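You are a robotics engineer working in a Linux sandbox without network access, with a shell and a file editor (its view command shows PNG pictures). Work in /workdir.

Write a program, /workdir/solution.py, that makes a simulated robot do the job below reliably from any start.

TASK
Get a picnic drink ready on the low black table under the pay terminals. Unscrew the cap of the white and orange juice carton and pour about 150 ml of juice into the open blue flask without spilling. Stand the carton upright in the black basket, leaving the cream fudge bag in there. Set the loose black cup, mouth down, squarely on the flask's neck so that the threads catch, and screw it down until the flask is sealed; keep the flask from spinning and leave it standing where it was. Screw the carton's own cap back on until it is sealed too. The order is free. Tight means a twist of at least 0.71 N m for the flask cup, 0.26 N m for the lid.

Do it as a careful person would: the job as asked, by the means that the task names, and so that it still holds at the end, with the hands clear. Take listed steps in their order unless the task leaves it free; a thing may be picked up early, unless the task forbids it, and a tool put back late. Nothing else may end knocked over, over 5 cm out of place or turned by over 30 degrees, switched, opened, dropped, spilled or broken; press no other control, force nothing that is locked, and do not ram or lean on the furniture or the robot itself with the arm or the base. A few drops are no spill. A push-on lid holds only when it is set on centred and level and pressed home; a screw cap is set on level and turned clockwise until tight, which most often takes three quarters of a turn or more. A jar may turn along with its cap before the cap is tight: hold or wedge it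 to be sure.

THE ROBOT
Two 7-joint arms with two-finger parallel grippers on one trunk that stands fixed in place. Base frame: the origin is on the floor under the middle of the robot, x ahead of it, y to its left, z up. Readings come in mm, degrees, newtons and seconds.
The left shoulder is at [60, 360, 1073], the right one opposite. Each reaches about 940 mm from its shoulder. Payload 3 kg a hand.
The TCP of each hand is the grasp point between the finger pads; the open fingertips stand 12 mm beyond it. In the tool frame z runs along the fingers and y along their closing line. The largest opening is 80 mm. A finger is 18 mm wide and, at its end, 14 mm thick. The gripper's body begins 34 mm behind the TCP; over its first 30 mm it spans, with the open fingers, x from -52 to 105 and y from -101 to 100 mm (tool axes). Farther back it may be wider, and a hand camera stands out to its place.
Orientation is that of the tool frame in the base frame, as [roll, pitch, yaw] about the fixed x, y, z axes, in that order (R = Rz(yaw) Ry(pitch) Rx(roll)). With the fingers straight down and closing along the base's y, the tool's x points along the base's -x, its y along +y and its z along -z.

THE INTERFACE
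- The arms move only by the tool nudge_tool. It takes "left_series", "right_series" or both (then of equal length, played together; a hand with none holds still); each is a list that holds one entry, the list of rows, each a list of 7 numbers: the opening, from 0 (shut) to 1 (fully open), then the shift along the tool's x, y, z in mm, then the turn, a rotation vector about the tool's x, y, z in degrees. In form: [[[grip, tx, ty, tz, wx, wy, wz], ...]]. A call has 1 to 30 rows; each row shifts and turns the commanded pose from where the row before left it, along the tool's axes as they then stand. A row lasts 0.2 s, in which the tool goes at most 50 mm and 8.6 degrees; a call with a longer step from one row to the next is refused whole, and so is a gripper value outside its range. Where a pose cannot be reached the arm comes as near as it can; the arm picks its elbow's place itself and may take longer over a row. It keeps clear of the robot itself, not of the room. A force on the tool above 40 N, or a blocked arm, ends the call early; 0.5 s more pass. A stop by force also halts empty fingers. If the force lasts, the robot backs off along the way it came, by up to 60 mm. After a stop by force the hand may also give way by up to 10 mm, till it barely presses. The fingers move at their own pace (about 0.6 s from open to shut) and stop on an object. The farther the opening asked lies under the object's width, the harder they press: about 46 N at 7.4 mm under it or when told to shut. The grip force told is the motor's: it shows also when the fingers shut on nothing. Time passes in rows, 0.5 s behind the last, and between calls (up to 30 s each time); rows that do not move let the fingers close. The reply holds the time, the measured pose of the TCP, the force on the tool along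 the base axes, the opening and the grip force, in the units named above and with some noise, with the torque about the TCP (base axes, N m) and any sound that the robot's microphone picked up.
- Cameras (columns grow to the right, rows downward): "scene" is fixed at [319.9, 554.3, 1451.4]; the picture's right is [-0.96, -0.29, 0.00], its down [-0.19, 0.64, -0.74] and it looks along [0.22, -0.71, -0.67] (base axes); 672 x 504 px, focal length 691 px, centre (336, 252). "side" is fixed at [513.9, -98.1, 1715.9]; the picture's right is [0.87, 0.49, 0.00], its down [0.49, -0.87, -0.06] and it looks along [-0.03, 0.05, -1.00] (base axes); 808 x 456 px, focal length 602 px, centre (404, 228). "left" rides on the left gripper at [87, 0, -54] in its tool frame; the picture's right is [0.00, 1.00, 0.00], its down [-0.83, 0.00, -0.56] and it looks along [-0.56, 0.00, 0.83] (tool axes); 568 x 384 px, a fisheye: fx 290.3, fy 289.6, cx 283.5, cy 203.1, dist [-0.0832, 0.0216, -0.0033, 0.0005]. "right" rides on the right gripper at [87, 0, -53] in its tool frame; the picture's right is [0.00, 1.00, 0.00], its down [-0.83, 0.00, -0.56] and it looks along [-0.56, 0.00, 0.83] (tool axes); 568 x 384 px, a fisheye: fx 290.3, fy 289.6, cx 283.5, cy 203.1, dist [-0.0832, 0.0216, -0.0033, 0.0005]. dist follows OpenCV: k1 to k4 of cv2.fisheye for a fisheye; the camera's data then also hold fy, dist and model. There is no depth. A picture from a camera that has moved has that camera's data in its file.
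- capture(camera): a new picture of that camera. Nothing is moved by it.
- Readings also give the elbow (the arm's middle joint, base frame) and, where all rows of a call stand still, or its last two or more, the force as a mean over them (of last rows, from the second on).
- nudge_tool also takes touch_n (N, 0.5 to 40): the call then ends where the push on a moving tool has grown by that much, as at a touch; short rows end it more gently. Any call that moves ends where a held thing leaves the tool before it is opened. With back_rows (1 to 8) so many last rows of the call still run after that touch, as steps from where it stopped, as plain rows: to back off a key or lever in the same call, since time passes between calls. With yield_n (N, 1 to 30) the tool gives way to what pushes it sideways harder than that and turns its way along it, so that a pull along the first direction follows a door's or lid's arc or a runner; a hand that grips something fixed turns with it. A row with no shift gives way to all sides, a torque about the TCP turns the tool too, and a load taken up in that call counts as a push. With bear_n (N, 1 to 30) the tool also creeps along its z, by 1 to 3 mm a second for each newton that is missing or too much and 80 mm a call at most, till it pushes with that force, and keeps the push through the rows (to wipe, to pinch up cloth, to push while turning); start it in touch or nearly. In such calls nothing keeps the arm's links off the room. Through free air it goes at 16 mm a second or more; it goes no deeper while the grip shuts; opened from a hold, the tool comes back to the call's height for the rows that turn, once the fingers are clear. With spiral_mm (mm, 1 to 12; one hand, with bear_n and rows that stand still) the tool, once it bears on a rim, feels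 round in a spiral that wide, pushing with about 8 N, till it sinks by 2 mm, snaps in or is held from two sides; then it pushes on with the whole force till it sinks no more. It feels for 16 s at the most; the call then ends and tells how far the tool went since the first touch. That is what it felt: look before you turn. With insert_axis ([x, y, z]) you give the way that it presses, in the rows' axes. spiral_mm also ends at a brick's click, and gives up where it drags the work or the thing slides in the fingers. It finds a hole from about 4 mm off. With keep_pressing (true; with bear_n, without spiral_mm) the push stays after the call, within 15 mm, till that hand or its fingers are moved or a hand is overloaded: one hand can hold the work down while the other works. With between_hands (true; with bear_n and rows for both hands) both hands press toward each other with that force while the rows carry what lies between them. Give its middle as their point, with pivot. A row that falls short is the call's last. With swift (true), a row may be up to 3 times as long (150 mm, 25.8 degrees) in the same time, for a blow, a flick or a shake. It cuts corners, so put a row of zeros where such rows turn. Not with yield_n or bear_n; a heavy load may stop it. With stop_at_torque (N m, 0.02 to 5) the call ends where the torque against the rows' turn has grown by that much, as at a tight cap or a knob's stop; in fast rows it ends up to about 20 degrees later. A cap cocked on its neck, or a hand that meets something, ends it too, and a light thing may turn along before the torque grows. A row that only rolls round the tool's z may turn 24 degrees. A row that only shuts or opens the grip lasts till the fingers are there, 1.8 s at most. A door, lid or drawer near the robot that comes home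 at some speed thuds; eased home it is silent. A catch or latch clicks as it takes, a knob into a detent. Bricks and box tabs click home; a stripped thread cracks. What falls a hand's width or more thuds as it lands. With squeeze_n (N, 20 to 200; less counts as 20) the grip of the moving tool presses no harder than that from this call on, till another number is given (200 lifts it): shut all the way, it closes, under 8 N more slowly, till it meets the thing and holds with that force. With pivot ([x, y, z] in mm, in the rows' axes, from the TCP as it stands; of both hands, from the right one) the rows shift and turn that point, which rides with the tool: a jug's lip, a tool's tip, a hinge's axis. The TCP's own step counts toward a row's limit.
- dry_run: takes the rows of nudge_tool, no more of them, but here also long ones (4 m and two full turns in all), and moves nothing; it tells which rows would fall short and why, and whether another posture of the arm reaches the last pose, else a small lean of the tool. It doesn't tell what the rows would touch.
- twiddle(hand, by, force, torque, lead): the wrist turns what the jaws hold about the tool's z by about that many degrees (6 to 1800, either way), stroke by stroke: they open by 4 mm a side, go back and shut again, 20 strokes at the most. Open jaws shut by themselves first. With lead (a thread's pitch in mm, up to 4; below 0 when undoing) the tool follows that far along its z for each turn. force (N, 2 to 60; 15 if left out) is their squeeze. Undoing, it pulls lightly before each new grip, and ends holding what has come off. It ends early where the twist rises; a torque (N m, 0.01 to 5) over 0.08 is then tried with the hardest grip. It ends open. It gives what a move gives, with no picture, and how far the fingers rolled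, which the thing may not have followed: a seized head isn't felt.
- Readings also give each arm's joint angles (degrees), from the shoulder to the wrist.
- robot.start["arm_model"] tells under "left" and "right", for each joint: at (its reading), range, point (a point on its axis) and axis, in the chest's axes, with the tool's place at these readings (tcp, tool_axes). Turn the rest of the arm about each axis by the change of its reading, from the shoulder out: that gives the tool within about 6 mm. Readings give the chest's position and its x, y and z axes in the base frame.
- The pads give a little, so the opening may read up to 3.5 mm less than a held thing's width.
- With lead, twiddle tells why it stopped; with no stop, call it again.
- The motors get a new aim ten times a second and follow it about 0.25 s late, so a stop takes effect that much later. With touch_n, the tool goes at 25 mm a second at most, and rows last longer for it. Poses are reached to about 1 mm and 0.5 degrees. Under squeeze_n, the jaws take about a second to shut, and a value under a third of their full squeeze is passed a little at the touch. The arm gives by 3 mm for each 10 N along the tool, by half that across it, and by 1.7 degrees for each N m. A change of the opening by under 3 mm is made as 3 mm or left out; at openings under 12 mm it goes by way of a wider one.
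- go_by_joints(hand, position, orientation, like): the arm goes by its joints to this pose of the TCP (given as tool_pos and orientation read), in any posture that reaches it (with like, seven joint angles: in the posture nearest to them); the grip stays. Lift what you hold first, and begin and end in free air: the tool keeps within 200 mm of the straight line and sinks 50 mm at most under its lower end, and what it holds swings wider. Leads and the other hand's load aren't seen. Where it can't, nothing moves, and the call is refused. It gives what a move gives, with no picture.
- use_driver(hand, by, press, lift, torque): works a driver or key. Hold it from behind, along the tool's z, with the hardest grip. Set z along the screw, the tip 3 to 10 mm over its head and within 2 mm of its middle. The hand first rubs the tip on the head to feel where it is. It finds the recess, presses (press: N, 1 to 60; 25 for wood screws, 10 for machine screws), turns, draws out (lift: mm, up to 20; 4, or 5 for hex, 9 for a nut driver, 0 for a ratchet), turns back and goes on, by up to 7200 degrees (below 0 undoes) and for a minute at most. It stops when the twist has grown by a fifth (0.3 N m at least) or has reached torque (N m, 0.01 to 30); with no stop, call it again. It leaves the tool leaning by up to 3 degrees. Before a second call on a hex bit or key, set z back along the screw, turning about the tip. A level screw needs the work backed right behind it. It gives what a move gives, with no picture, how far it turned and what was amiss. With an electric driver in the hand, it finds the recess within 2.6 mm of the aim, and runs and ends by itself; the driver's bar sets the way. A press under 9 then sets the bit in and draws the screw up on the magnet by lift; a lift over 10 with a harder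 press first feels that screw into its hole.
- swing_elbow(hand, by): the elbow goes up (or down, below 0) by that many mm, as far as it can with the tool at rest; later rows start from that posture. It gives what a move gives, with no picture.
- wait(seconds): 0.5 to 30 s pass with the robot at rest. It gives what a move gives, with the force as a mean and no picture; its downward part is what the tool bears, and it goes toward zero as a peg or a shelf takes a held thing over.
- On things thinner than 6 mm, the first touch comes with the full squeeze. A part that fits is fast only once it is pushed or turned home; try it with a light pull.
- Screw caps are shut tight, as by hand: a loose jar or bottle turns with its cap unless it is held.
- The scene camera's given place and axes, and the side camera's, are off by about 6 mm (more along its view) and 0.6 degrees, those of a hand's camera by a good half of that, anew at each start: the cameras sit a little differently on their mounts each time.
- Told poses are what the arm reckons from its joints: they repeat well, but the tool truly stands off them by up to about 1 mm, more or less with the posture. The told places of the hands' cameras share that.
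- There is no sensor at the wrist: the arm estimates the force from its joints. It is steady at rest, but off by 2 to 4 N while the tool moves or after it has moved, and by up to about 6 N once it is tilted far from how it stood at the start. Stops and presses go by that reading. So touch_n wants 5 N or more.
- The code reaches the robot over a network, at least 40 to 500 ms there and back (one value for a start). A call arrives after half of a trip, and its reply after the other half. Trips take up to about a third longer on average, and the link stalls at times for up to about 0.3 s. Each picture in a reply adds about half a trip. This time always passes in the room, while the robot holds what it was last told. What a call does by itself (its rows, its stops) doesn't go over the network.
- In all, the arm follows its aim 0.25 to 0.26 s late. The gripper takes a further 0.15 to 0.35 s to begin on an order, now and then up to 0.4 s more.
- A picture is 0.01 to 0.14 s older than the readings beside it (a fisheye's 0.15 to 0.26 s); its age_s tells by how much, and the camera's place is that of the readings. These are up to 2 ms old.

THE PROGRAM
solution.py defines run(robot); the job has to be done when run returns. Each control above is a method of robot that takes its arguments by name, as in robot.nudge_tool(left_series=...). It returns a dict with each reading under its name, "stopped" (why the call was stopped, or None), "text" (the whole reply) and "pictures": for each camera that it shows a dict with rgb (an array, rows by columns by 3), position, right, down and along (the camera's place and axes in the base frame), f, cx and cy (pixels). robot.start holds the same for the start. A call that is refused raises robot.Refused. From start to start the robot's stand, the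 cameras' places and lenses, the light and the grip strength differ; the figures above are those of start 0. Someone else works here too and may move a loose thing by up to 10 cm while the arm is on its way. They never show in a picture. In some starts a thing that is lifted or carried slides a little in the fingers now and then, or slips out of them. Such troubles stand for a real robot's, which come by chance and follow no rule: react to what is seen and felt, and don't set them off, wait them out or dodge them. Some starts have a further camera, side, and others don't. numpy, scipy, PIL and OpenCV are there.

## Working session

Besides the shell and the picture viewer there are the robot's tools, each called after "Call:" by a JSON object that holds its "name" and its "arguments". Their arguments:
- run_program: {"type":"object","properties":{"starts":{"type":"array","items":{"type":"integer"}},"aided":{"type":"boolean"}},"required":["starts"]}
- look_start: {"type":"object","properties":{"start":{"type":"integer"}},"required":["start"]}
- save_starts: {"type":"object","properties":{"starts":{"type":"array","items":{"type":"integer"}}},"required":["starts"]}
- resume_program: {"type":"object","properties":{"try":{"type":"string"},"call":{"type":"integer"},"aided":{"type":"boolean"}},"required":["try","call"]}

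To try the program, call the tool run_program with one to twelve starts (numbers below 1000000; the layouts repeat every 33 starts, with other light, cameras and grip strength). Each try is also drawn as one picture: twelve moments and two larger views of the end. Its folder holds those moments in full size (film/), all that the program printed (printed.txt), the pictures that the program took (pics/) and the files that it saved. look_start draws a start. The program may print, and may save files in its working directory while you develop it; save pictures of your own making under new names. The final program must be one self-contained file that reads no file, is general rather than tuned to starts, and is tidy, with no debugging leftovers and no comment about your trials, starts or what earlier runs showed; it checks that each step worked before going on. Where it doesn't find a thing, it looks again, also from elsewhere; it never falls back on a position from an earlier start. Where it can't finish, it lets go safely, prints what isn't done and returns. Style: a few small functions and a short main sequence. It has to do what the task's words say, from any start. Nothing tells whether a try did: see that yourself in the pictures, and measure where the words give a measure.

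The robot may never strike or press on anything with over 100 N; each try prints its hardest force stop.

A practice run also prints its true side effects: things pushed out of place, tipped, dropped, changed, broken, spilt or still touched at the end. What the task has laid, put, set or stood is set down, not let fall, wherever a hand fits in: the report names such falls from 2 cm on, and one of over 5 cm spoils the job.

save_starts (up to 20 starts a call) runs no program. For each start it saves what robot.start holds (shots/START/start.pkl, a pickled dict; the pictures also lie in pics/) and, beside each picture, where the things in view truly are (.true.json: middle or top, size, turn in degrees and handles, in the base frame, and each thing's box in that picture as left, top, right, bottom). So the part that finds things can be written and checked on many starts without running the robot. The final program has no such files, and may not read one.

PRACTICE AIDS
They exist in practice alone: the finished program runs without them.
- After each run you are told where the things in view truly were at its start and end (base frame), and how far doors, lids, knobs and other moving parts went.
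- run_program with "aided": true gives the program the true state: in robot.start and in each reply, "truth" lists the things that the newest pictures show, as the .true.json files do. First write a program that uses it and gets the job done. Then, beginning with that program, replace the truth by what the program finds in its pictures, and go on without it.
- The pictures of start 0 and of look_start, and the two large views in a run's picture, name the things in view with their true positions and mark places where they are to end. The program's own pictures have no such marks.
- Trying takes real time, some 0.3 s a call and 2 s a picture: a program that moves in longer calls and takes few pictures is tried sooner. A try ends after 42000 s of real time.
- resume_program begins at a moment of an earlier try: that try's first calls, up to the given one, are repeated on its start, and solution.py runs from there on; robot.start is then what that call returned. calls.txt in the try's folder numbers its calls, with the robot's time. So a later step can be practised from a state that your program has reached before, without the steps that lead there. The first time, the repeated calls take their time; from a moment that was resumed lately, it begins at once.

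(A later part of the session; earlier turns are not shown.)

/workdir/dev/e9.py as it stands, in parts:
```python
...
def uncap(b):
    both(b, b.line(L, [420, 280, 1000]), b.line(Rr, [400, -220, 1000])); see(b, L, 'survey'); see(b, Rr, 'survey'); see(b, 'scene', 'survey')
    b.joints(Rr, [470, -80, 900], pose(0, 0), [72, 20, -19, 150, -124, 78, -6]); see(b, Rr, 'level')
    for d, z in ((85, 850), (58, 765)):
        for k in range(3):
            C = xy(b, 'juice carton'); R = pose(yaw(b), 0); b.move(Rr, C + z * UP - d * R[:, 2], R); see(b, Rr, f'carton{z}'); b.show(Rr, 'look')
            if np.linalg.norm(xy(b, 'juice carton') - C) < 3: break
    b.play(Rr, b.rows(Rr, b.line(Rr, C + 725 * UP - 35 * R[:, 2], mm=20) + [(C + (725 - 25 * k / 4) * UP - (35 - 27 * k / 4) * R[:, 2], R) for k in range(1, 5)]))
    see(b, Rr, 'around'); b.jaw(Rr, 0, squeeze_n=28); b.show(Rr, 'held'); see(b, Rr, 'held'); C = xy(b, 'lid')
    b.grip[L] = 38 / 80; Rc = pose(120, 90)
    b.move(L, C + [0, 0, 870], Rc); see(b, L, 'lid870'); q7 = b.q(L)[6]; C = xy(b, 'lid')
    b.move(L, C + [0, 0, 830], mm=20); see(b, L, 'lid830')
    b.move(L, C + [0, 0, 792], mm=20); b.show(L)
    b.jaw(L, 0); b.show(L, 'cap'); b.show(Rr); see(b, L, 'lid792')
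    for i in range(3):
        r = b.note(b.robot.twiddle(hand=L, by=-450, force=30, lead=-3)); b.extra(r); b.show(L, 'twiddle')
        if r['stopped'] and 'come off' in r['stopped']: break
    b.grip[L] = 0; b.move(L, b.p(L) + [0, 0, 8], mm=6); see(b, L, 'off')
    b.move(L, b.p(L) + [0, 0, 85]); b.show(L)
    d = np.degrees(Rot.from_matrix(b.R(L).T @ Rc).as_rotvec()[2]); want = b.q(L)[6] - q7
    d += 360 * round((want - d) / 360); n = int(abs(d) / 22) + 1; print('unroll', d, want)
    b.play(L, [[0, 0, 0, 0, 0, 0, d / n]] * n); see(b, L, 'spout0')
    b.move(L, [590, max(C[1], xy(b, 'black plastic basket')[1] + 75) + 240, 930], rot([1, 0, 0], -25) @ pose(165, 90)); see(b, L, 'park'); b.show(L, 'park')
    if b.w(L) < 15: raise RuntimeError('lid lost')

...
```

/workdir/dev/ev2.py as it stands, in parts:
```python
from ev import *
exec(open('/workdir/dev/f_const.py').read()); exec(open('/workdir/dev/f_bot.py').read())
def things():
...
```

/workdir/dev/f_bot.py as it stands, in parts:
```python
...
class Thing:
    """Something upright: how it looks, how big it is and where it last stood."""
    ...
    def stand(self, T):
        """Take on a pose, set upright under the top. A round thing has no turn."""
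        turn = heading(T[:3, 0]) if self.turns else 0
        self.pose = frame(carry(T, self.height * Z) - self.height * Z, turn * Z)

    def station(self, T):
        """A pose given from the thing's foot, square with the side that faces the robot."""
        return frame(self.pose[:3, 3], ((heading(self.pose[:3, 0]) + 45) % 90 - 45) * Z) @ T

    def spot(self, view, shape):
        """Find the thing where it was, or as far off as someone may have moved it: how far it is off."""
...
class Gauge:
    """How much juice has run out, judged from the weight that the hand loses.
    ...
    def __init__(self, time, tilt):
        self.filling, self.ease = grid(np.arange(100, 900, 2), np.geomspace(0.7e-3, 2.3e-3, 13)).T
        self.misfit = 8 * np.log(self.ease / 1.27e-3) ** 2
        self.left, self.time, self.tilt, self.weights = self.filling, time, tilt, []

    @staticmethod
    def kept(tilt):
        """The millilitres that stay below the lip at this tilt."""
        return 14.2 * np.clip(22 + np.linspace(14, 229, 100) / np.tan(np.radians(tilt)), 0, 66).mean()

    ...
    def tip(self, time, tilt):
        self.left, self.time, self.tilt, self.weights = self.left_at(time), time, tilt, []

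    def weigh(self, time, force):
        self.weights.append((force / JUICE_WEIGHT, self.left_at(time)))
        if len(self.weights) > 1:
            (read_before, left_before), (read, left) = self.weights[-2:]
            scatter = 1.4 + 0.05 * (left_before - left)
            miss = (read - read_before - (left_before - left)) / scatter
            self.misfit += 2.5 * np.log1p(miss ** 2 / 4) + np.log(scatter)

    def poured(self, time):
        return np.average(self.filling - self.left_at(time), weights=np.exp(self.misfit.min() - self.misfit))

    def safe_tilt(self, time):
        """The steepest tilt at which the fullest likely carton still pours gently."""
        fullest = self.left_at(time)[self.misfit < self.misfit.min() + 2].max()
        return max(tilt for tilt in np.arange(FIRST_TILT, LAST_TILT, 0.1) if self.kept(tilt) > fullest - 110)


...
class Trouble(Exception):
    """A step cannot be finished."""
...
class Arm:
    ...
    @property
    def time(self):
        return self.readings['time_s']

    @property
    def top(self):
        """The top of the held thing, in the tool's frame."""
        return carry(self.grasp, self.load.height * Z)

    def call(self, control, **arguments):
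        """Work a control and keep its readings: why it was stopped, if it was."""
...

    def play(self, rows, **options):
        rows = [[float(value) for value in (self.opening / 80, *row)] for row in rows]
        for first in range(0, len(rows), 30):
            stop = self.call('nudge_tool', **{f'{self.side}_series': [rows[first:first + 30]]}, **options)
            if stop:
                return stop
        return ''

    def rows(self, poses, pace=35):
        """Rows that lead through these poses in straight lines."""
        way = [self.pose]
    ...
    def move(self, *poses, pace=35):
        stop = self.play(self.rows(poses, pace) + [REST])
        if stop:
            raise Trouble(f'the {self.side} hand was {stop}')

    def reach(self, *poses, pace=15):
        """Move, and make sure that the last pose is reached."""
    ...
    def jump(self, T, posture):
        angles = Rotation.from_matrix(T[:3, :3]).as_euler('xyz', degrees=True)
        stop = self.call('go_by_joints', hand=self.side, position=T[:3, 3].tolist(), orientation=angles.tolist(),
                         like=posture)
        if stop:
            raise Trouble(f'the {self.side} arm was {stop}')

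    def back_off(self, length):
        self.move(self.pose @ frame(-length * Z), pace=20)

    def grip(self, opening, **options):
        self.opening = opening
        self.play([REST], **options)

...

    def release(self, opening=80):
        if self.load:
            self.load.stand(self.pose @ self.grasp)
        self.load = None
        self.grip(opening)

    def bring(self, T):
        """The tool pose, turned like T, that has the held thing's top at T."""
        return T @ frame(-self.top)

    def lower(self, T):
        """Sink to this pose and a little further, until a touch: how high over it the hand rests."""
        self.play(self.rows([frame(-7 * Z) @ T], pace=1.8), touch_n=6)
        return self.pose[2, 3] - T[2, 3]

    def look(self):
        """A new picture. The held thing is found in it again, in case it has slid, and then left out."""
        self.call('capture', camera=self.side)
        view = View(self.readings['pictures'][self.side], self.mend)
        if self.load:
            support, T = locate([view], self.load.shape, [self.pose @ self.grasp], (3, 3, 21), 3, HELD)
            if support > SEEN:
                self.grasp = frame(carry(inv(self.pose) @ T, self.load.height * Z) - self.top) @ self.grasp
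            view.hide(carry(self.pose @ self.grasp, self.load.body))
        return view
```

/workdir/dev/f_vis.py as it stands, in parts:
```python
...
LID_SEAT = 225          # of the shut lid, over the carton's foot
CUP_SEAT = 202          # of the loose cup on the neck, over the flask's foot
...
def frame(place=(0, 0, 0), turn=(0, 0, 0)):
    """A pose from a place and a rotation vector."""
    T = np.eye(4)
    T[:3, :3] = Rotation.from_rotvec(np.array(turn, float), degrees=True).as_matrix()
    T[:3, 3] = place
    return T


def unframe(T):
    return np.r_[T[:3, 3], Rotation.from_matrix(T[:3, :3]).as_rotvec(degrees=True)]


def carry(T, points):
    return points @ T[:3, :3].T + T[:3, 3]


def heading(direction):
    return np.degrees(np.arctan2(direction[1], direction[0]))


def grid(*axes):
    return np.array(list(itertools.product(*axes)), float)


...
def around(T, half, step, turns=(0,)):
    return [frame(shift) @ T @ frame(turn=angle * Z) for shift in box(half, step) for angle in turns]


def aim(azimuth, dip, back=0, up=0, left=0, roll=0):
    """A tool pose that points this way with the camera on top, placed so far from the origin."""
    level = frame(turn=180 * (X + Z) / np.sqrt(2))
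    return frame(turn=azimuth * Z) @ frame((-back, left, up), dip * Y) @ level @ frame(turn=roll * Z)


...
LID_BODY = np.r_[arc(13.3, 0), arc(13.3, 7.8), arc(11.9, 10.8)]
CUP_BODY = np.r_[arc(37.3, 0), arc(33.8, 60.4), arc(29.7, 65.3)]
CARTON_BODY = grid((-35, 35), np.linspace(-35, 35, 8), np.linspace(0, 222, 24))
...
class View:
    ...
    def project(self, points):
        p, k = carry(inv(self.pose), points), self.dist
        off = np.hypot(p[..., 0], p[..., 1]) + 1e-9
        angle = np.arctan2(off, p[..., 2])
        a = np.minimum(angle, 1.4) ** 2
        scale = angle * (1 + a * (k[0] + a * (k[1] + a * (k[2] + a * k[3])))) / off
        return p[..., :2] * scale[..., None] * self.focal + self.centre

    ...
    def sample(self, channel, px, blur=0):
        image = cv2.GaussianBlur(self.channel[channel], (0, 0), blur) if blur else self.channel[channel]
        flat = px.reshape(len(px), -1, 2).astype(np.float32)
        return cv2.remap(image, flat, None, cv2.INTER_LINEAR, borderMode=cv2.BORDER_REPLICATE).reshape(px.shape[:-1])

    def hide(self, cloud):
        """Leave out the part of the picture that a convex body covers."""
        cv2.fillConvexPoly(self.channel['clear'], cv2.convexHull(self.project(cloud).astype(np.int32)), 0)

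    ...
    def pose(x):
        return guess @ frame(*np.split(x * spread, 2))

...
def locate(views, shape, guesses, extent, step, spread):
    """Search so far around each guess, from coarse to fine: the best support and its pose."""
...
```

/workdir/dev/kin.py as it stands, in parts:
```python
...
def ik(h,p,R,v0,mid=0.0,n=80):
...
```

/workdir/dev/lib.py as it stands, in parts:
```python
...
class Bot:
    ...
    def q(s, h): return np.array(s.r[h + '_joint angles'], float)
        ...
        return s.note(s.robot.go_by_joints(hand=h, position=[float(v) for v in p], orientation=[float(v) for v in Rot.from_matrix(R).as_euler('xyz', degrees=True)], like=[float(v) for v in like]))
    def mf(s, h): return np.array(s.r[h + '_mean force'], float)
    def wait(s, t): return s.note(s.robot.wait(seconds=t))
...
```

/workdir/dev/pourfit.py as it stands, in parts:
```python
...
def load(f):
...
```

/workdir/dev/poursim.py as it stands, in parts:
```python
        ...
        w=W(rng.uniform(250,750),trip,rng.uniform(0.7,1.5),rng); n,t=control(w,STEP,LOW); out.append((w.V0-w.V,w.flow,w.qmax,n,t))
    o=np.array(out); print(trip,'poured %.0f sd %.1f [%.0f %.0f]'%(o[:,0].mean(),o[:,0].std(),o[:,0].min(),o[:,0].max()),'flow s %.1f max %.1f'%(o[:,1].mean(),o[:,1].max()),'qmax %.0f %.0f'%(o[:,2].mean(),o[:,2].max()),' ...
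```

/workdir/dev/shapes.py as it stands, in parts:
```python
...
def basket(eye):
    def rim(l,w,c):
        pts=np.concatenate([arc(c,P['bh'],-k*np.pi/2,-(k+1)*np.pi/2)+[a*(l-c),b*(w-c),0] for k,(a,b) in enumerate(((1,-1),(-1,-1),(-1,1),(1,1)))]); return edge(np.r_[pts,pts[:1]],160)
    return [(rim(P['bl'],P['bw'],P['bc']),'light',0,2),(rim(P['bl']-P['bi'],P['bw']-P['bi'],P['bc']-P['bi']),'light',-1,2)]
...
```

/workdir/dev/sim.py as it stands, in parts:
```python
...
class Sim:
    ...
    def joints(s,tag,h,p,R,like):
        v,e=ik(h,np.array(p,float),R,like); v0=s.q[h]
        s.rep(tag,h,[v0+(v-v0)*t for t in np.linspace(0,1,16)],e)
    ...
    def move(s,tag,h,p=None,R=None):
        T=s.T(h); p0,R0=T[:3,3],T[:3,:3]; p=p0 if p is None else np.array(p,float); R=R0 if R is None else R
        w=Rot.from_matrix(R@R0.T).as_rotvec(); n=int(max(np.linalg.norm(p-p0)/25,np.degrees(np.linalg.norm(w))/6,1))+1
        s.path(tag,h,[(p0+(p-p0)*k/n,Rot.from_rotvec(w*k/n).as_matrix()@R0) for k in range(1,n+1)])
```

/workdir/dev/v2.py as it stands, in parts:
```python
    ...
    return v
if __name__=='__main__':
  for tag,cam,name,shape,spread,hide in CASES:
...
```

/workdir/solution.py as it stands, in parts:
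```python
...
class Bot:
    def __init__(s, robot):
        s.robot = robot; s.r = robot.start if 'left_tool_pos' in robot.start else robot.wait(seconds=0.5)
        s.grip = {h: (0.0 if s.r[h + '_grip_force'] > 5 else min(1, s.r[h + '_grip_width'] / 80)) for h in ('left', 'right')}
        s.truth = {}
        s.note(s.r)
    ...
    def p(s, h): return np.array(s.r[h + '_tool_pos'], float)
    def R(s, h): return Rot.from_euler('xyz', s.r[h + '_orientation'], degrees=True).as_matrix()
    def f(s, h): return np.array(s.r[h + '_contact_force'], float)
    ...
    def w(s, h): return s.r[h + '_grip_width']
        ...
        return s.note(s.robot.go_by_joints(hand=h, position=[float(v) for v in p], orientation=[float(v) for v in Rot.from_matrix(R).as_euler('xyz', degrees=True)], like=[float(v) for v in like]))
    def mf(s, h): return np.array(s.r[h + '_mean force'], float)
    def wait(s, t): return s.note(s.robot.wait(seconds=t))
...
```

```bash
cd /workdir/dev; cat > f_job.py <<'E'


# ---------------------------------------------------------------- shared moves

class Job:
    """The two arms and the things on the table."""

    def __init__(self, robot):
        readings = dict(robot.start)
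        self.left, self.right = Arm(robot, 'left', readings), Arm(robot, 'right', readings)
        self.carton = Thing('carton', carton_shape, 233, 66, CARTON_BODY, (-30, 30), (10, 10, 3, 0.4, 0.4, 10))
        self.lid = Thing('lid', lid_shape, 11, 26, LID_BODY)
        self.flask = Thing('flask', flask_shape, 253, 73)
        self.cup = Thing('cup', cup_shape, 66, 72, CUP_BODY)
        self.basket = Thing('basket', basket_shape, 83, turns=(-18, -9, 9, 18))


def home_in(arm, thing, shape, far, near):
    """Look at a thing from afar and from near by until both looks agree: the last view."""
    for aside in ASIDES:
        outlook = thing.station(frame(aside) @ far)
        arm.move(outlook)
        if thing.spot(arm.look(), shape) > 15:
            continue
        arm.move(thing.station(near))
        view = arm.look()
        if thing.spot(view, shape) < 6:
            return view
        arm.move(outlook)
    raise Trouble(f'the {thing.name} is not to be seen')


def lift(job, arm, take, height):
    """Take a thing and lift it; take it again if it slips out and stays behind."""
    for _ in range(TRIES):
        try:
            take(job)
            arm.move(frame(height * Z) @ arm.pose, pace=20)
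            return
        except Slipped as slip:
            print(f'Once more: {slip}.')
            arm.release()
            arm.back_off(50)
    raise Trouble('it keeps slipping out of the fingers')


def put_back(arm):
    """Set down what a hand still holds where it belongs, let go and draw back."""
    if arm.load:
        home = arm.load.pose @ inv(arm.grasp)
        if norm((home - arm.pose)[:3, 3]) > 10:
            above = frame(max(arm.pose[2, 3] - home[2, 3], 20) * Z) @ home
            arm.move(above)
            arm.lower(home)
    arm.release()
    arm.back_off(60)


# ---------------------------------------------------------------- the carton

def survey(job):
    """Find the things from above. The flask's foot tells the table's height."""
    for aside in ASIDES[1:]:
        job.left.move(frame(aside) @ frame((420, 280, 1000)) @ aim(180, 90))
        job.right.move(frame(aside) @ frame((400, -220, 1000)) @ aim(180, 90))
        views = [job.left.look(), job.right.look()]
        found = {job.flask: locate(views, flask_shape, around(frame((600, 0, 600)), (150, 300, 150), 150),
                                   (75, 75, 75), 37, (10, 10, 10, 0.3, 0.3, 1))}
        table = frame((600, 0, found[job.flask][1][2, 3]))
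        for thing, guesses, extent, step in (
                (job.carton, around(table, (160, 320, 0), 160, range(0, 180, 30)), (80, 80, 0), 13),
                (job.cup, around(table, (200, 400, 0), 100), (50, 50, 0), 5),
                (job.basket, around(table, (0, 0, 0), 1, range(0, 180, 9)), (250, 350, 0), 11)):
            found[thing] = locate(views, thing.shape, guesses, extent, step, STANDING)
        missing = [thing.name for thing, (support, _) in found.items() if support < SEEN]
        if not missing:
            for thing, (_, T) in found.items():
                thing.stand(T)
            return job.right.jump(frame((470, -80, 900)) @ aim(0, 0), LEVEL_POSTURE)
    raise Trouble('not to be seen: ' + ', '.join(missing))


def take_carton(job):
    """The right hand holds the carton from the side, coming down steeply to keep its arm free."""
    right, carton = job.right, job.carton
    if right.load:
        return
    home_in(right, carton, carton_shape, aim(0, 0, 85, 292), aim(0, 0, 58, 207))
    right.reach(carton.station(aim(0, 0, 30, 175)), carton.station(CARTON_GRIP))
    right.hold(carton, GENTLE)
    right.look()
    carton.stand(right.pose @ right.grasp)
    for thing in (job.flask, job.cup, job.basket):
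        thing.pose[2, 3] = carton.pose[2, 3]


def sight_top(job, shape):
    """Bring the left hand over the top of the held carton."""
    far, near = aim(120, 90, up=322), aim(120, 90, up=280)
    job.left.jump(job.carton.station(far), OVERHEAD_POSTURE)
    home_in(job.left, job.carton, shape, far, near)


def unscrew_lid(job):
    left, lid = job.left, job.lid
    left.grip(38)
    sight_top(job, capped_shape)
    lid.pose = job.carton.station(frame(LID_SEAT * Z))
    left.reach(lid.station(aim(120, 90, up=12)))
    left.hold(lid)
    for _ in range(TRIES):
        if 'come off' in left.call('twiddle', hand='left', by=-450, force=30, lead=-LID_PITCH):
            return
    raise Trouble('the lid does not come off')


def take_lid_off(job):
    lift(job, job.left, unscrew_lid, 100)
    job.left.jump(job.basket.station(PARKED), PARKED_POSTURE)
    job.left.look()


def open_carton(job):
    take_carton(job)
    take_lid_off(job)


def tilted(job, tilt, short=9):
    """The tool pose that has the spout just over the flask's mouth, so far short of its middle."""
    over = np.interp(tilt, (0, 55, 65, 90, 120), (109, 56, 54, 40.5, 30))
    aside = short + np.interp(tilt, (0, 65), (136, 0))
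    return job.right.bring(job.flask.station(aim(-10, 0, 0, job.flask.height + over, aside, tilt)))


def meter_out(job, gauge):
    """Tip the carton in steps until the serving is about to be reached: the seconds still to hold it."""
    right, delay, slid = job.right, 0, False
    while gauge.poured(right.time + 2 * delay + 1.5) < SERVING:
        steeper = gauge.safe_tilt(right.time)
        weighed = len(gauge.weights) > 1
        if slid or weighed and steeper > gauge.tilt + 1 and gauge.poured(right.time) < SERVING - 25:
            tilt = gauge.tilt if slid else steeper
            right.play(right.rows([tilted(job, t) for t in np.r_[np.arange(gauge.tilt + 4, tilt, 4), tilt]]))
            gauge.tip(right.time - 0.35, tilt)
            slid = False
        elif len(gauge.weights) > 20:
            raise Trouble('no more juice comes out')
        else:
            before, top = right.time, right.top
            right.call('wait', seconds=0.5)
            gauge.weigh(right.time - 0.25, right['mean force'][2])
            delay = right.time - before - 1
            right.look()
            slid = norm(right.top - top) > 3
    return next((hold for hold in np.arange(0, 4, 0.2) if gauge.poured(right.time + delay + 0.45 + hold) > SERVING), 4)


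def pour(job):
    right = job.right
    lift(job, right, take_carton, 130)
    right.look()
    beside = aim(-10, 0, 50, job.flask.height + 109, 150)
    home_in(right, job.flask, flask_shape, right.bring(beside @ frame(-45 * Z)), right.bring(beside))
    right.move(*(tilted(job, tilt) for tilt in range(0, FIRST_TILT + 1, 5)))
    gauge, hold = Gauge(right.time, FIRST_TILT), 0
    try:
        hold = meter_out(job, gauge)
    finally:
        if right.load:
            back = [tilted(job, tilt, 5) for tilt in np.linspace(gauge.tilt, 0, 25)[1:]]
            right.play([REST] * round(hold / 0.2) + right.rows(back))
    right.move(right.bring(job.flask.station(beside)))
    right.look()


def free_place(basket, view):
    """A pose in the basket that is clear of the fudge bag, the one bright thing in there."""
    points = grid(np.arange(-100, 101, 4), np.arange(-32, 33, 4), np.arange(40, 81, 5))
    px = view.project(carry(basket.pose, points))
    light = view.sample('light', px)
    bright = (light > np.percentile(light, 25) + 85) & (view.sample('clear', px) > 0.5)
    if bright.sum() > 100:
        bag = np.median(points[bright, 0])
        place = carry(basket.pose, np.clip(bag - np.copysign(90, bag), -55, 55) * X)
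        return frame(place - basket.pose[:3, 3]) @ basket.station(np.eye(4))


def stand_carton(job):
    left, right, carton = job.left, job.right, job.carton
    for aside in ASIDES[1:]:
        view = home_in(left, job.basket, basket_shape, PARKED, frame(aside) @ frame((40, -60, -50)) @ PARKED)
        view.hide(carry(right.pose @ right.grasp, carton.body))
        place = free_place(job.basket, view)
        left.move(job.basket.station(PARKED))
        if place is None:
            continue
        waiting, standing = right.pose, place @ aim(4, 0, up=carton.height + BASKET_FLOOR)
        right.reach(right.bring(frame(115 * Z) @ standing), pace=30)
        right.look()
        if right.lower(right.bring(standing)) < 6:
            return right.release()
        right.move(right.bring(frame(115 * Z) @ standing), waiting)
    raise Trouble('there is no free place in the basket')


def seat_lid(job):
    """Set the lid on the spout; if it rests on the rim, feel round until it sinks."""
    left = job.left
    sight_top(job, spout_shape)
    for gap in (8, 3):
        left.move(left.bring(job.carton.station(aim(120, 90, up=job.carton.height + job.lid.height + gap))))
        left.look()
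    left.play([REST] * 8, bear_n=6)
    if (left.pose @ left.grasp)[2, 3] - job.carton.pose[2, 3] > LID_SEAT + 5:
        left.play([REST] * 5, bear_n=8, spiral_mm=3)


def lid_is_down(job):
    view = job.right.look()
    view.channel['clear'][4:-4] = 1
    shut = job.right.pose @ job.right.grasp @ frame(LID_SEAT * Z)
    support, T = locate([view], lid_shape, [shut], (3, 3, 6), 1.5, (1, 1, 3, 0.3, 0.3, 1))
    return support > SEEN and T[2, 3] < shut[2, 3] + 1.3


def close_carton(job):
    left, right, carton = job.left, job.right, job.carton
    right.reach(carton.station(CARTON_GRIP))
    right.hold(carton, GENTLE)
    for _ in range(TRIES):
        seat_lid(job)
        left.load = None
        tight = any('torque' in left.call('twiddle', hand='left', by=540, force=20, torque=LID_TWIST, lead=LID_PITCH)
                    for _ in range(2))
        left.grip(42)
        left.back_off(90)
        if tight and lid_is_down(job):
            right.release()
            right.move(frame(15 * Z) @ right.pose @ frame(-60 * Z), pace=20)
            return left.jump(job.basket.station(PARKED), PARKED_POSTURE)
        lift(job, left, unscrew_lid, 90)
    raise Trouble('the lid does not go tight')


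# ---------------------------------------------------------------- the flask

def take_cup(job):
    right, cup = job.right, job.cup
    home_in(right, cup, cup_shape, aim(-30, 22, 83, 178), aim(-30, 22, 56, 77))
    right.reach(cup.station(aim(-30, 22, 7, 47)))
    right.hold(cup, GENTLE)


def set_cup(job):
    right, flask = job.right, job.flask
    lift(job, right, take_cup, 190)
    for _ in range(TRIES):
        home_in(right, flask, flask_shape, aim(-30, 22, 145, 250), aim(-30, 22, 120, 234))
        seated = flask.station(aim(-30, 22, up=CUP_SEAT + job.cup.height))
        over, before = frame(70 * Z) @ seated, frame(75 * Z) @ flask.station(aim(-30, 22, 110, CUP_SEAT + job.cup.height))
        right.move(right.bring(before))
        right.look()
        right.move(right.bring(over), pace=20)
        right.look()
        right.reach(right.bring(frame(58 * Z) @ seated))
        if right.lower(right.bring(seated)) < 6:
            right.release()
            return right.back_off(70)
        right.move(right.bring(over), right.bring(before), pace=20)
    raise Trouble('the cup does not go over the neck')


def screw_row(angle, sink):
    """The row that turns the left hand clockwise about the cup's axis and lets it sink."""
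    return unframe(inv(CUP_GRIP) @ frame(-sink * Z, -angle * Z) @ CUP_GRIP)


def turn_cup(job):
    """Screw the cup down stroke by stroke, creeping once it resists, until it is home: the angle turned."""
    left, right = job.left, job.right
    idle, turned, squeezed = [], 0, 0

    def twist():
        return (left['moment'][2] - right['moment'][2]) / 2

    def swept():
        return heading(start[:3, 2]) - heading(left.pose[:3, 2])

    while turned < 720:
        start = job.flask.station(frame(-min(turned / 90, 4) * Z) @ CUP_GRIP)
        left.reach(start)
        left.hold(job.cup)
        left.load = None
        idle.append(twist())
        if not squeezed:
            left.play([screw_row(3.6, 0.4)] * 3 + [screw_row(3.6, 0.04)] * 9, stop_at_torque=0.55)
        while swept() < 40:
            left.play([screw_row(2.5, 0.03)])
            squeezed += 2.5 * (twist() - np.mean(idle) > CUP_TWIST)
            if squeezed > 32 or twist() - np.mean(idle) > 2 * CUP_TWIST:
                return turned + swept()
        turned += swept()
        left.grip(80)
    raise Trouble('the threads do not catch')


def seal_flask(job):
    left, right, flask = job.left, job.right, job.flask
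    home_in(right, flask, cupped_shape, aim(-5, 0, 100, 184), aim(-5, 0, 75, 99))
    right.reach(flask.station(aim(-5, 0, 7, 99)), pace=10)
    right.hold(flask)
    far = aim(-90, 20, 170, 334)
    left.grip(80)
    left.jump(flask.station(far), SIDEWAYS_POSTURE)
    home_in(left, flask, cupped_shape, far, CUP_GRIP @ frame(-60 * Z))
    job.cup.pose = flask.station(frame(CUP_SEAT * Z))
    if turn_cup(job) < 200:
        raise Trouble('the cup jams on its thread')
    left.release()
    left.back_off(90)
    right.release()
    right.move(right.pose @ frame(-75 * Z), right.pose @ frame((100, 0, -105)), pace=20)


# ---------------------------------------------------------------- the job

STEPS = ((survey, 'find the things'),
         (open_carton, "unscrew the carton's lid"),
         (pour, 'pour the juice'),
         (stand_carton, 'stand the carton in the basket'),
         (close_carton, 'screw the lid back on'),
         (set_cup, 'set the cup on the flask'),
         (seal_flask, 'screw the cup down'))


def let_go(job, robot):
    for arm in (job.right, job.left):
        if arm.load is job.lid:
            job.lid.pose = job.carton.station(frame(LID_SEAT * Z))
        try:
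            put_back(arm)
        except (Trouble, robot.Refused) as why:
            print(f'The {arm.side} hand is not clear: {why}')


def run(robot):
    job = Job(robot)
    for done, (step, _) in enumerate(STEPS):
        try:
            step(job)
        except (Trouble, robot.Refused) as why:
            let_go(job, robot)
            print(f'Stopped: {why}. Not done:', '; '.join(name for _, name in STEPS[done:]))
            return
    print('Done: the juice is in the flask, the carton is in the basket, and both are sealed.')
E
cat > f_const.py <<'E'


# ---------------------------------------------------------------- settings

SERVING = 150           # ml
JUICE_WEIGHT = 0.0102   # N per ml
FIRST_TILT, LAST_TILT = 55, 112
LID_PITCH = 3
LID_TWIST = 0.42        # N m, with a margin over what counts as tight
CUP_TWIST = 0.71        # N m, where the cup begins to be tight
GENTLE = 28             # N, a squeeze that the carton and the cup bear
BASKET_FLOOR = 3.5

SEEN = 0.45             # the share of a thing's edges that must show
STANDING = (10, 10, 0.5, 0.3, 0.3, 10)      # how far a standing thing may lie off its guess
HELD = (2, 2, 5, 1, 1, 1)                   # and a held one
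TRIES = 3
ASIDES = ((0, 0, 0), (0, 0, 0), (-20, 30, 20), (-20, -30, 20), (-40, 0, 50))    # other places to look from
REST = np.zeros(6)

CARTON_GRIP = aim(0, 0, 8, 144)
CUP_GRIP = aim(-75, 20, 7, CUP_SEAT + 50)
PARKED = frame((-175, 280, 374), -25 * X) @ aim(180, 90)    # the left hand, looking at the basket

LEVEL_POSTURE = [72, 20, -19, 150, -124, 78, -6]
OVERHEAD_POSTURE = [25, 38, -2, 103, 2, 42, -33]
PARKED_POSTURE = [33, 15, -42, 126, 43, 56, -53]
SIDEWAYS_POSTURE = [0, 26, -5, 135, 85, 94, 18]
E
cat > s10.py <<'E'
from sim import *
import f_vis as V
from f_vis import frame, aim, X, Y, Z
exec(open('f_const.py').read())
def st(p,yaw,T): T=frame(p,yaw*Z)@T; return T[:3,3],T[:3,:3]
for off in(0,50,100):
    print('layout',off); s=Sim(off); C=(570,80+off,556); B=(693,6+off,556); F=(619,-195+off,556); S=(698,25+off,559)
    s.move('sv','left',*st((420,280,1000),0,aim(180,90))); s.move('sv','right',*st((400,-220,1000),0,aim(180,90)))
    s.joints('level','right',*st((470,-80,900),0,aim(0,0)),LEVEL_POSTURE)
    for T in(aim(0,0,85,292),aim(0,0,58,207),aim(0,0,30,175),CARTON_GRIP): s.move('carton','right',*st(C,0,T))
    s.joints('over','left',*st(C,0,aim(120,90,up=322)),OVERHEAD_POSTURE); s.move('lid','left',*st(C,0,aim(120,90,up=237)))
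    s.q['left']=ik('left',*st(C,0,aim(-60,90,up=345)),[86,36,-63,123,44,49,115])[0]
    s.joints('park','left',*st(B,-14,PARKED),PARKED_POSTURE)
    s.move('lift','right',*st(C,0,aim(0,0,8,274))); s.move('far','right',*st(F,0,aim(-10,0,103,273,150))); s.move('near','right',*st(F,0,aim(-10,0,58,273,150)))
    s.move('bnear','left',*st(B,-14,frame((40,-60,-50))@PARKED)); s.move('park','left',*st(B,-14,PARKED))
    for az in(4,):
        s.move('hover','right',*st(S,-14,aim(az,0,8,259))); s.move('down','right',*st(S,-14,aim(az,0,8,144)))
    s.joints('over','left',*st(S,-10,aim(120,90,up=322)),OVERHEAD_POSTURE); s.move('lid','left',*st(S,-10,aim(120,90,up=237)))
E
python3 s10.py
```

```text
Traceback (most recent call last):
  File "/workdir/dev/s10.py", line 4, in <module>
    exec(open('f_const.py').read())
    ~~~~^^^^^^^^^^^^^^^^^^^^^^^^^^^
  File "<string>", line 22, in <module>
NameError: name 'CUP_SEAT' is not defined
```

```bash
cd /workdir/dev; sed -i 's/^from f_vis import frame, aim, X, Y, Z/from f_vis import frame, aim, X, Y, Z, CUP_SEAT/' s10.py; python3 s10.py
```

```text
layout 0
sv            l [ 14. -26.  -1. 157.  -1.  50.  13.] m17 (252, 'cab') arms176
sv            r [ 16. -26.   6. 157.   4.  50.  20.] m17 (134, 'termL') arms277
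level         r [  72.   20.  -19.  150. -124.   78.   -6.] m17 (111, 'robot') arms206
carton        r [  73.   40.  -11.  121. -112.   75.  -15.] m28 (63, 'robot') arms127
carton        r [  71.   54.  -11.  110. -113.   75.  -11.] m45 (14, 'robot') arms142
carton        r [  68.   61.  -12.  103. -115.   74.  -10.] m38 (24, 'robot') arms143
carton        r [  66.   67.  -12.   97. -116.   73.  -10.] m32 (49, 'robot') arms140
over          l [ 29.  21.  -1. 121.   0.  38. -31.] m17 (180, 'termL') arms63
lid           l [ 29.  32.  -0. 119.   1.  29. -32.] m53 (178, 'termL') arms1
park          l [ 37.  17. -40. 123.  41.  60. -43.] m0 (153, 'cab') arms40
lift          r [  68.   47.  -15.  111. -117.   69.  -15.] m36 (60, 'robot') arms147
far           r [  68.   41.  -16.  125. -112.   74.  -10.] m48 (80, 'robot') arms161
near          r [  65.   44.  -18.  120. -115.   71.  -10.] m49 (97, 'robot') arms202
bnear         l [ 38.  26. -34. 118.  49.  56. -43.] m52 (165, 'cab') arms147
park          l [ 37.  17. -40. 123.  41.  60. -43.] m51 (153, 'cab') arms165
hover         r [  57.   57.  -17.   94. -114.   63.  -20.] m42 (132, 'robot') arms175
down          r [  55.   74.  -15.   80. -112.   66.  -18.] m25 (69, 'table') arms190
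over          l [ 27.  43.   1.  84.  -1.  54. -42.] m51 (76, 'wall') arms61
lid           l [ 27.  51.   1.  83.  -1.  46. -42.] m48 (76, 'wall') arms1
layout 50
sv            l [ 14. -26.  -1. 157.  -1.  50.  13.] m17 (253, 'termL') arms176
sv            r [ 16. -26.   6. 157.   4.  50.  20.] m17 (131, 'termL') arms277
level         r [  72.   20.  -19.  150. -124.   78.   -6.] m17 (111, 'robot') arms206
carton        r [  74.   44.  -10.  113. -109.   75.  -20.] m28 (63, 'robot') arms88
carton        r [  71.   58.  -10.  102. -110.   74.  -16.] m41 (14, 'robot') arms101
carton        r [  69.   64.  -10.   95. -112.   73.  -16.] m35 (24, 'robot') arms131
carton        r [  66.   70.  -11.   87. -112.   72.  -16.] m29 (49, 'robot') arms130
over          l [ 26.  18.  -1. 125.   1.  36. -36.] m17 (180, 'termL') arms63
lid           l [ 25.  29.  -1. 124.   1.  26. -37.] m49 (178, 'termL') arms1
park          l [ 33.  18. -42. 122.  40.  63. -48.] m3 (153, 'cab') arms75
lift          r [  69.   51.  -13.  103. -113.   69.  -20.] m32 (60, 'robot') arms147
far           r [  69.   44.  -14.  118. -108.   74.  -15.] m50 (80, 'robot') arms161
near          r [  65.   46.  -16.  113. -111.   71.  -15.] m53 (97, 'robot') arms196
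bnear         l [ 34.  26. -36. 118.  48.  58. -47.] m53 (165, 'cab') arms147
park          l [ 33.  18. -42. 122.  40.  63. -48.] m52 (153, 'cab') arms165
hover         r [  58.   61.  -15.   85. -109.   63.  -27.] m38 (132, 'robot') arms175
down          r [  55.   79.  -13.   69. -108.   65.  -25.] m20 (69, 'table') arms190
over          l [ 23.  39.   1.  91.  -1.  51. -45.] m52 (76, 'wall') arms60
lid           l [ 23.  47.   1.  90.  -1.  43. -45.] m52 (76, 'wall') arms1
layout 100
sv            l [ 14. -26.  -1. 157.  -1.  50.  13.] m17 (213, 'termL') arms176
sv            r [ 16. -26.   6. 157.   4.  50.  20.] m17 (132, 'termL') arms277
level         r [  72.   20.  -19.  150. -124.   78.   -6.] m17 (106, 'termL') arms206
carton        r [  74.   48.   -9.  103. -107.   74.  -25.] m28 (63, 'robot') arms50
carton        r [  71.   62.   -9.   92. -108.   74.  -22.] m37 (14, 'robot') arms69
carton        r [  69.   69.   -9.   84. -109.   72.  -23.] m30 (24, 'robot') arms123
carton        r [  67.   75.   -9.   76. -109.   71.  -23.] m24 (49, 'robot') arms123
over          l [ 22.  16.  -2. 129.   1.  35. -41.] m17 (180, 'termL') arms63
lid           l [ 21.  27.  -2. 128.   2.  24. -42.] m45 (178, 'termL') arms1
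park          l [ 29.  20. -44. 119.  40.  66. -52.] m8 (153, 'cab') arms82
lift          r [  69.   55.  -11.   93. -110.   68.  -26.] m27 (60, 'robot') arms147
far           r [  69.   47.  -12.  110. -105.   75.  -20.] m45 (80, 'robot') arms161
near          r [  66.   50.  -14.  105. -107.   71.  -21.] m49 (97, 'robot') arms192
bnear         l [ 31.  27. -38. 117.  47.  61. -51.] m55 (165, 'cab') arms147
park          l [ 29.  20. -44. 119.  40.  66. -52.] m55 (153, 'cab') arms165
hover         r [  58.   66.  -13.   75. -106.   64.  -33.] m33 (132, 'robot') arms175
down          r [  55.   86.  -11.   55. -104.   66.  -34.] m13 (69, 'table') arms190
over          l [ 20.  35.   0.  96.  -0.  48. -50.] m55 (76, 'wall') arms59
lid           l [ 20.  44.   0.  95.  -0.  40. -50.] m55 (76, 'wall') arms1
```

```bash
cd /workdir/dev; python3 - <<'E'
def sub(f,*pairs):
    s=open(f).read()
    for a,b in pairs:
        assert s.count(a)==1,(f,a,s.count(a)); s=s.replace(a,b)
    open(f,'w').write(s)
sub('f_bot.py',
('''    def play(self, rows, **options):
        rows = [[float(value) for value in (self.opening / 80, *row)] for row in rows]
        for first in range(0, len(rows), 30):
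            stop = self.call('nudge_tool', **{f'{self.side}_series': [rows[first:first + 30]]}, **options)
            if stop:
                return stop
        return ''
''','''    def play(self, rows, **options):
        """Play rows of shifts and turns. Only the options may end them early."""
        rows = [[float(value) for value in (self.opening / 80, *row)] for row in rows]
        for first in range(0, len(rows), 30):
            stop = self.call('nudge_tool', **{f'{self.side}_series': [rows[first:first + 30]]}, **options)
            if stop and not options:
                raise Trouble(f'the {self.side} hand was {stop}')
            if stop:
                return
'''),
('''        stop = self.play(self.rows(poses, pace) + [REST])
        if stop:
            raise Trouble(f'the {self.side} hand was {stop}')
''','''        self.play(self.rows(poses, pace) + [REST])
'''),
('''    def release(self, opening=80):''','''    def release(self):'''),
('''        self.load = None
        self.grip(opening)''','''        self.load = None
        self.grip(80)'''),
('''"""A new picture. The held thing is found in it again, in case it has slid, and then left out."""''','''"""A new picture. The held thing is found in it again, in case it has slid."""'''),
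('''            view.hide(carry(self.pose @ self.grasp, self.load.body))
        return view
''','''        return view

    def mask(self, view):
        """Leave the held thing out of a picture."""
        if self.load:
            view.hide(carry(self.pose @ self.grasp, self.load.body))
        return view
'''),
('''    def time(self):
        return self.readings['time_s']
''','''    def time(self):
        return self.readings['time_s']

    @property
    def tilt(self):
        """How far the hand leans from having its camera on top."""
        return np.degrees(np.arccos(np.clip(self.pose[2, 0], -1, 1)))
'''),
('''        self.left, self.time, self.tilt, self.weights = self.filling, time, tilt, []
''','''        self.left, self.time, self.tilt, self.weights = self.filling, time, tilt, []
'''),
('''        return max(tilt for tilt in np.arange(FIRST_TILT, LAST_TILT, 0.1) if self.kept(tilt) > fullest - 110)
''','''        return next((t for t in np.arange(FIRST_TILT, LAST_TILT, 0.1) if self.kept(t) < fullest - 110), LAST_TILT)
'''))
sub('f_job.py',
('thing.spot(arm.look(), shape) > 15','thing.spot(arm.mask(arm.look()), shape) > 15'),
('view = arm.look()\n        if thing','view = arm.mask(arm.look())\n        if thing'),
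('''def lift(job, arm, take, height):
    """Take a thing and lift it; take it again if it slips out and stays behind."""
    for _ in range(TRIES):
        try:
            take(job)
''','''def take(job, arm, grasp, height=0):
    """Grasp a thing and lift it so high; once more if it is missed, or slips out and stays behind."""
    for _ in range(TRIES):
        try:
            grasp(job)
'''),
('''            above = frame(max(arm.pose[2, 3] - home[2, 3], 20) * Z) @ home
            arm.move(above)
''','''            shift = (arm.pose - home)[:3, 3]
            arm.move(frame(shift) @ home, frame(max(shift[2], 20) * Z) @ home)
'''),
('def take_carton(job)','def grasp_carton(job)'),('def take_cup(job)','def grasp_cup(job)'),
('''def take_lid_off(job):
    lift(job, job.left, unscrew_lid, 100)
    job.left.jump(job.basket.station(PARKED), PARKED_POSTURE)
    job.left.look()


def open_carton(job):
    take_carton(job)
    take_lid_off(job)
''','''def open_carton(job):
    take(job, job.right, grasp_carton)
    take(job, job.left, unscrew_lid, 100)
    job.left.jump(job.basket.station(PARKED), PARKED_POSTURE)
    job.left.look()
'''),
('''        view.hide(carry(right.pose @ right.grasp, carton.body))
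        place = free_place(job.basket, view)
''','''        place = free_place(job.basket, right.mask(view))
'''),
('''    view.channel['clear'][4:-4] = 1
''',''),
('lift(job, left, unscrew_lid, 90)','take(job, left, unscrew_lid, 90)'),
)
s=open('f_job.py').read()
a=s.index('def meter_out'); b=s.index('def free_place')
s=s[:a]+'''def meter_out(job):
    """Tip the carton in steps, weighing between them, and tip it back in time: the millilitres poured."""
    right, delay, slid = job.right, 0, False
    gauge = Gauge(right.time, right.tilt)
    while gauge.poured(right.time + 2 * delay + 1.5) < SERVING and len(gauge.weights) < 15:
        steeper = gauge.safe_tilt(right.time)
        slack = len(gauge.weights) > 1 and steeper > gauge.tilt + 1 and gauge.poured(right.time) < SERVING - 25
        if slid or slack:
            tilt, slid = steeper if slack else gauge.tilt, False
            right.move(*(tilted(job, t) for t in [*np.arange(gauge.tilt + 4, tilt, 4), tilt]))
            gauge.tip(right.time - 0.55, right.tilt)
        else:
            before, top = right.time, right.top
            right.call('wait', seconds=0.5)
            gauge.weigh(right.time - 0.25, right['mean force'][2])
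            delay = right.time - before - 1
            right.look()
            slid = norm(right.top - top) > 3
    totals = np.array([gauge.poured(right.time + delay + 0.35 + 0.2 * rests) for rests in range(20)])
    rests = abs(totals - SERVING).argmin()
    right.move(*[right.pose] * rests, *(tilted(job, t, 5) for t in np.linspace(gauge.tilt, 0, 25)[1:]))
    return totals[rests]


def pour(job):
    right = job.right
    take(job, right, grasp_carton, 130)
    right.look()
    beside = aim(-10, 0, 50, job.flask.height + 109, 150)
    home_in(right, job.flask, flask_shape, right.bring(beside @ frame(-45 * Z)), right.bring(beside))
    right.move(*(tilted(job, tilt) for tilt in range(0, FIRST_TILT + 1, 5)))
    poured = meter_out(job)
    right.move(right.bring(job.flask.station(beside)))
    right.look()
    if poured < SERVING - 20:
        raise Trouble(f'only {poured:.0f} ml came out')


'''+s[b:]
a=s.index('def set_cup'); b=s.index('def seal_flask')
s=s[:a]+'''def set_cup(job):
    right, flask = job.right, job.flask

    def over_seat(up, back=0):
        return right.bring(flask.station(aim(-30, 22, back, CUP_SEAT + job.cup.height + up)))

    take(job, right, grasp_cup, 190)
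    for _ in range(TRIES):
        home_in(right, flask, flask_shape, aim(-30, 22, 145, 250), aim(-30, 22, 120, 234))
        for up, back in ((70, 95), (63, 0)):
            right.move(over_seat(up, back), pace=25)
            right.look()
        right.reach(over_seat(58))
        if right.lower(over_seat(0)) < 6:
            right.release()
            return right.back_off(70)
        right.move(over_seat(63), over_seat(70, 110), pace=20)
    raise Trouble('the cup does not go over the neck')


def screw_row(angle, sink):
    """The row that turns the left hand clockwise about the cup's axis and lets it sink."""
    return unframe(inv(CUP_GRIP) @ frame(-sink * Z, -angle * Z) @ CUP_GRIP)


def turn_cup(job):
    """Screw the cup down stroke by stroke, creeping once it resists, until it is home: the angle turned."""
    left, right = job.left, job.right
    idle, turned, resisted = [], 0, 0

    def twist():
        return (left['moment'][2] - right['moment'][2]) / 2

    def swept():
        return heading(start[:3, 2]) - heading(left.pose[:3, 2])

    while turned < 720:
        start = job.flask.station(frame(-min(turned / 90, 4) * Z) @ CUP_GRIP)
        left.reach(start)
        left.hold(job.cup)
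        idle.append(twist())
        if not resisted:
            left.play([screw_row(3.6, 0.4)] * 3 + [screw_row(3.6, 0.04)] * 9, stop_at_torque=0.55)
        for _ in range(int((43 - swept()) / 2.5)):
            left.play([screw_row(2.5, 0.03)])
            resisted += 2.5 * (twist() - np.mean(idle) > CUP_TWIST)
            if resisted > 32 or twist() - np.mean(idle) > 2 * CUP_TWIST:
                return turned + swept()
        turned += swept()
        left.release()
    raise Trouble('the threads do not catch')


'''+s[b:]
open('f_job.py','w').write(s)
E
cat > build.sh <<'E'
#!/bin/bash
cd /workdir/dev; python3 - "$@" <<'P'
import sys
v=open('f_vis.py').read(); mark='\n\n# ---------------------------------------------------------------- shapes'
a,b=v.split(mark); s=a+open('f_const.py').read()+mark+b+open('f_bot.py').read()+open('f_job.py').read()
open('final.py','w').write(s)
open('../solution.py','w').write(s+''.join('\n\n'+open(f).read() for f in sys.argv[1:]))
P
E
chmod +x build.sh
cat > mock.py <<'E'
import sys, numpy as np
import final as S
from final import *
class Refused(Exception): pass
def veq(t,sl=1): return np.clip(22+sl*(np.linspace(0,215,60)+14)/np.tan(np.radians(max(t,1))),0,66).mean()*14.19
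class Mock:
    Refused=Refused
    def __init__(m,V,trip,k,n,sl,rng):
        m.T={'left':frame((529,158,1105))@aim(180,90),'right':frame((444,-196,1040))@aim(180,90)}; m.w={'left':80,'right':80}; m.t=0; m.trip=trip; m.V=m.V0=V; m.k=k; m.n=n; m.sl=sl; m.rng=rng; m.plan=[(0,0)]; m.bias=0; m.flow=0; m.qmax=0; m.calls=0; m.mf=0; m.tw=0; m.turn=0; m.open=False
        m.start=m.reply()
    def run(m,T):
        v=[]
        for i in range(max(1,round(T/.05))):
            tilt=np.interp(m.t-.25,*zip(*m.plan[-40:])); q=m.k*(max(0,m.V-veq(tilt,m.sl))/62)**m.n if tilt>50 and m.open else 0; m.V-=q*.05; m.t+=.05; v.append(m.V); m.flow+=.05*(q>.5); m.qmax=max(m.qmax,q)
        return np.mean(v)
    def net(m,f=1): m.run(f*m.trip/2*(1+m.rng.exponential(.25))+(m.rng.random()<.03)*.3)
    def reply(m,stop=None,f=1):
        r=dict(time_s=m.t,stopped=stop,pictures=dict(left=None,right=None)); m.calls+=1
        for h in m.T:
            r.update({h+'_tool_pos':m.T[h][:3,3].tolist(),h+'_orientation':Rotation.from_matrix(m.T[h][:3,:3]).as_euler('xyz',degrees=True).tolist(),h+'_grip_width':m.w[h],h+'_moment':[0,0,m.tw*(1 if h=='left' else -1)],h+'_mean force':[0,0,m.mf]})
        m.net(f); return r
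    def nudge_tool(m,left_series=None,right_series=None,**o):
        h='left' if left_series else 'right'; rows=(left_series or right_series)[0]; assert 1<=len(rows)<=30; m.net(); stop=None
        m.plan.append((m.t,m.plan[-1][1])); t=m.t
        for r in rows:
            assert 0<=r[0]<=1 and norm(r[1:4])<=50 and norm(r[4:])<=8.6,r
            a=heading(m.T[h][:3,2]); m.T[h]=m.T[h]@frame(r[1:4],r[4:]); t+=.2
            if h=='right': m.plan.append((t,np.degrees(np.arccos(np.clip(m.T[h][2,0],-1,1)))))
            z=m.T[h][2,3]
            if r[0]>0: m.w[h]=r[0]*80; m.tw=0
            elif m.w[h]>75 or (h=='left' and m.w[h] in(38,42)): m.w[h]=(26 if m.T[h][2,2]<-.9 else 72) if h=='left' else 66 if 690<z<720 else 72
            elif h=='left' and m.w[h]==72:
                m.turn+=a-heading(m.T[h][:3,2]); m.tw=np.interp(m.turn,(330,338,360,365),(0,.9,1,3))
                if m.tw>o.get('stop_at_torque',9): stop='torque'; break
        m.run(t-m.t+.5); m.bias=m.rng.normal(0,50); return m.reply(stop)
    def go_by_joints(m,hand,position,orientation,like):
        m.T[hand]=frame(position,Rotation.from_euler('xyz',orientation,degrees=True).as_rotvec(True)); m.run(3); return m.reply()
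    def capture(m,camera): m.net(); return m.reply(f=2)
    def wait(m,seconds): m.net(); m.run(.5); m.mf=(-m.run(seconds)+m.bias+m.rng.normal(0,1))*.0102; return m.reply()
    def twiddle(m,hand,by,**k): m.open=by<0; m.w[hand]=26 if by<0 else 41; return m.reply('it has come off' if by<0 else 'rose to the torque')
class V:
    def __init__(s,*a): pass
    def hide(s,c): pass
    def project(s,p): return p
    def sample(s,c,p): return np.ones(len(p)) if c=='clear' else 100.*(p[:,1]<-50)
S.View=V; S.calibrate=lambda *a:(1,np.eye(4))
P={S.flask_shape:frame((619,-195,556)),S.carton_shape:frame((570,80,556)),S.cup_shape:frame((517,-150,556)),S.basket_shape:frame((693,6,556),76*Z)}
S.locate=lambda views,shape,g,*a:(.9 if len(g)==1 else .8,g[0] if len(g)==1 else P.get(shape,g[0]))
if __name__=='__main__':
    import io, contextlib
    rng=np.random.default_rng(0); m=Mock(400,.2,4.9,2,1,rng); S.run(m); print(m.V0-m.V,m.calls,m.t,m.turn)
    for label,kr,n,sl in(('nominal',.15,2,1),('k wide',.4,2,1),('n1.5',.15,1.5,1),('n2.5',.15,2.5,1),('slope.85',.15,2,.85),('slope1.15',.15,2,1.15)):
      for trip in(.05,.5):
        o=[]
        for i in range(12):
            m=Mock(rng.uniform(250,750),trip,4.9*np.exp(rng.normal(0,kr)),n,sl,rng)
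            with contextlib.redirect_stdout(io.StringIO()) as f: S.run(m)
            if not f.getvalue().startswith('Done'): print(f.getvalue())
            o.append((m.V0-m.V,m.flow,m.qmax))
        o=np.array(o); print(label,trip,'poured %.0f sd %.1f [%.0f %.0f]'%(o[:,0].mean(),o[:,0].std(),o[:,0].min(),o[:,0].max()),'flow %.1f max %.1f'%(o[:,1].mean(),o[:,1].max()),'qmax %.0f %.0f'%(o[:,2].mean(),o[:,2].max()),flush=True)
E
cp ../solution.py e9_solution.py; ./build.sh; time python3 mock.py
```

```text
Done: the juice is in the flask, the carton is in the basket, and both are sealed.
145.87456684840464 208 278.95000000002915 363.4
nominal 0.05 poured 149 sd 6.1 [139 160] flow 24.6 max 30.3 qmax 11 12
nominal 0.5 poured 147 sd 9.0 [133 163] flow 30.1 max 36.0 qmax 10 12
k wide 0.05 poured 149 sd 10.6 [117 158] flow 25.0 max 30.8 qmax 12 16
k wide 0.5 poured 151 sd 9.2 [137 166] flow 30.8 max 35.1 qmax 10 15
n1.5 0.05 poured 147 sd 8.4 [132 162] flow 25.4 max 30.1 qmax 9 11
n1.5 0.5 poured 150 sd 8.8 [128 159] flow 31.5 max 37.2 qmax 9 10
n2.5 0.05 poured 155 sd 6.5 [147 172] flow 24.4 max 30.0 qmax 14 19
n2.5 0.5 poured 150 sd 6.8 [138 162] flow 29.5 max 33.5 qmax 14 20
slope.85 0.05 poured 145 sd 8.8 [132 161] flow 28.4 max 35.6 qmax 10 11
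slope.85 0.5 poured 141 sd 11.1 [123 165] flow 30.4 max 36.3 qmax 10 13
slope1.15 0.05 poured 158 sd 9.8 [138 169] flow 22.8 max 26.8 qmax 13 17
slope1.15 0.5 poured 160 sd 7.8 [146 177] flow 26.0 max 32.0 qmax 13 16/workdir/dev/final.py:874: UserWarning: Gimbal lock detected. Setting third angle to zero since it is not possible to uniquely determine all angles.
  step(job)
/workdir/dev/final.py:445: UserWarning: Gimbal lock detected. Setting third angle to zero since it is not possible to uniquely determine all angles.
  reply = getattr(self.robot, control)(**arguments)

real	0m48.014s
user	0m47.946s
sys	0m0.088s
```

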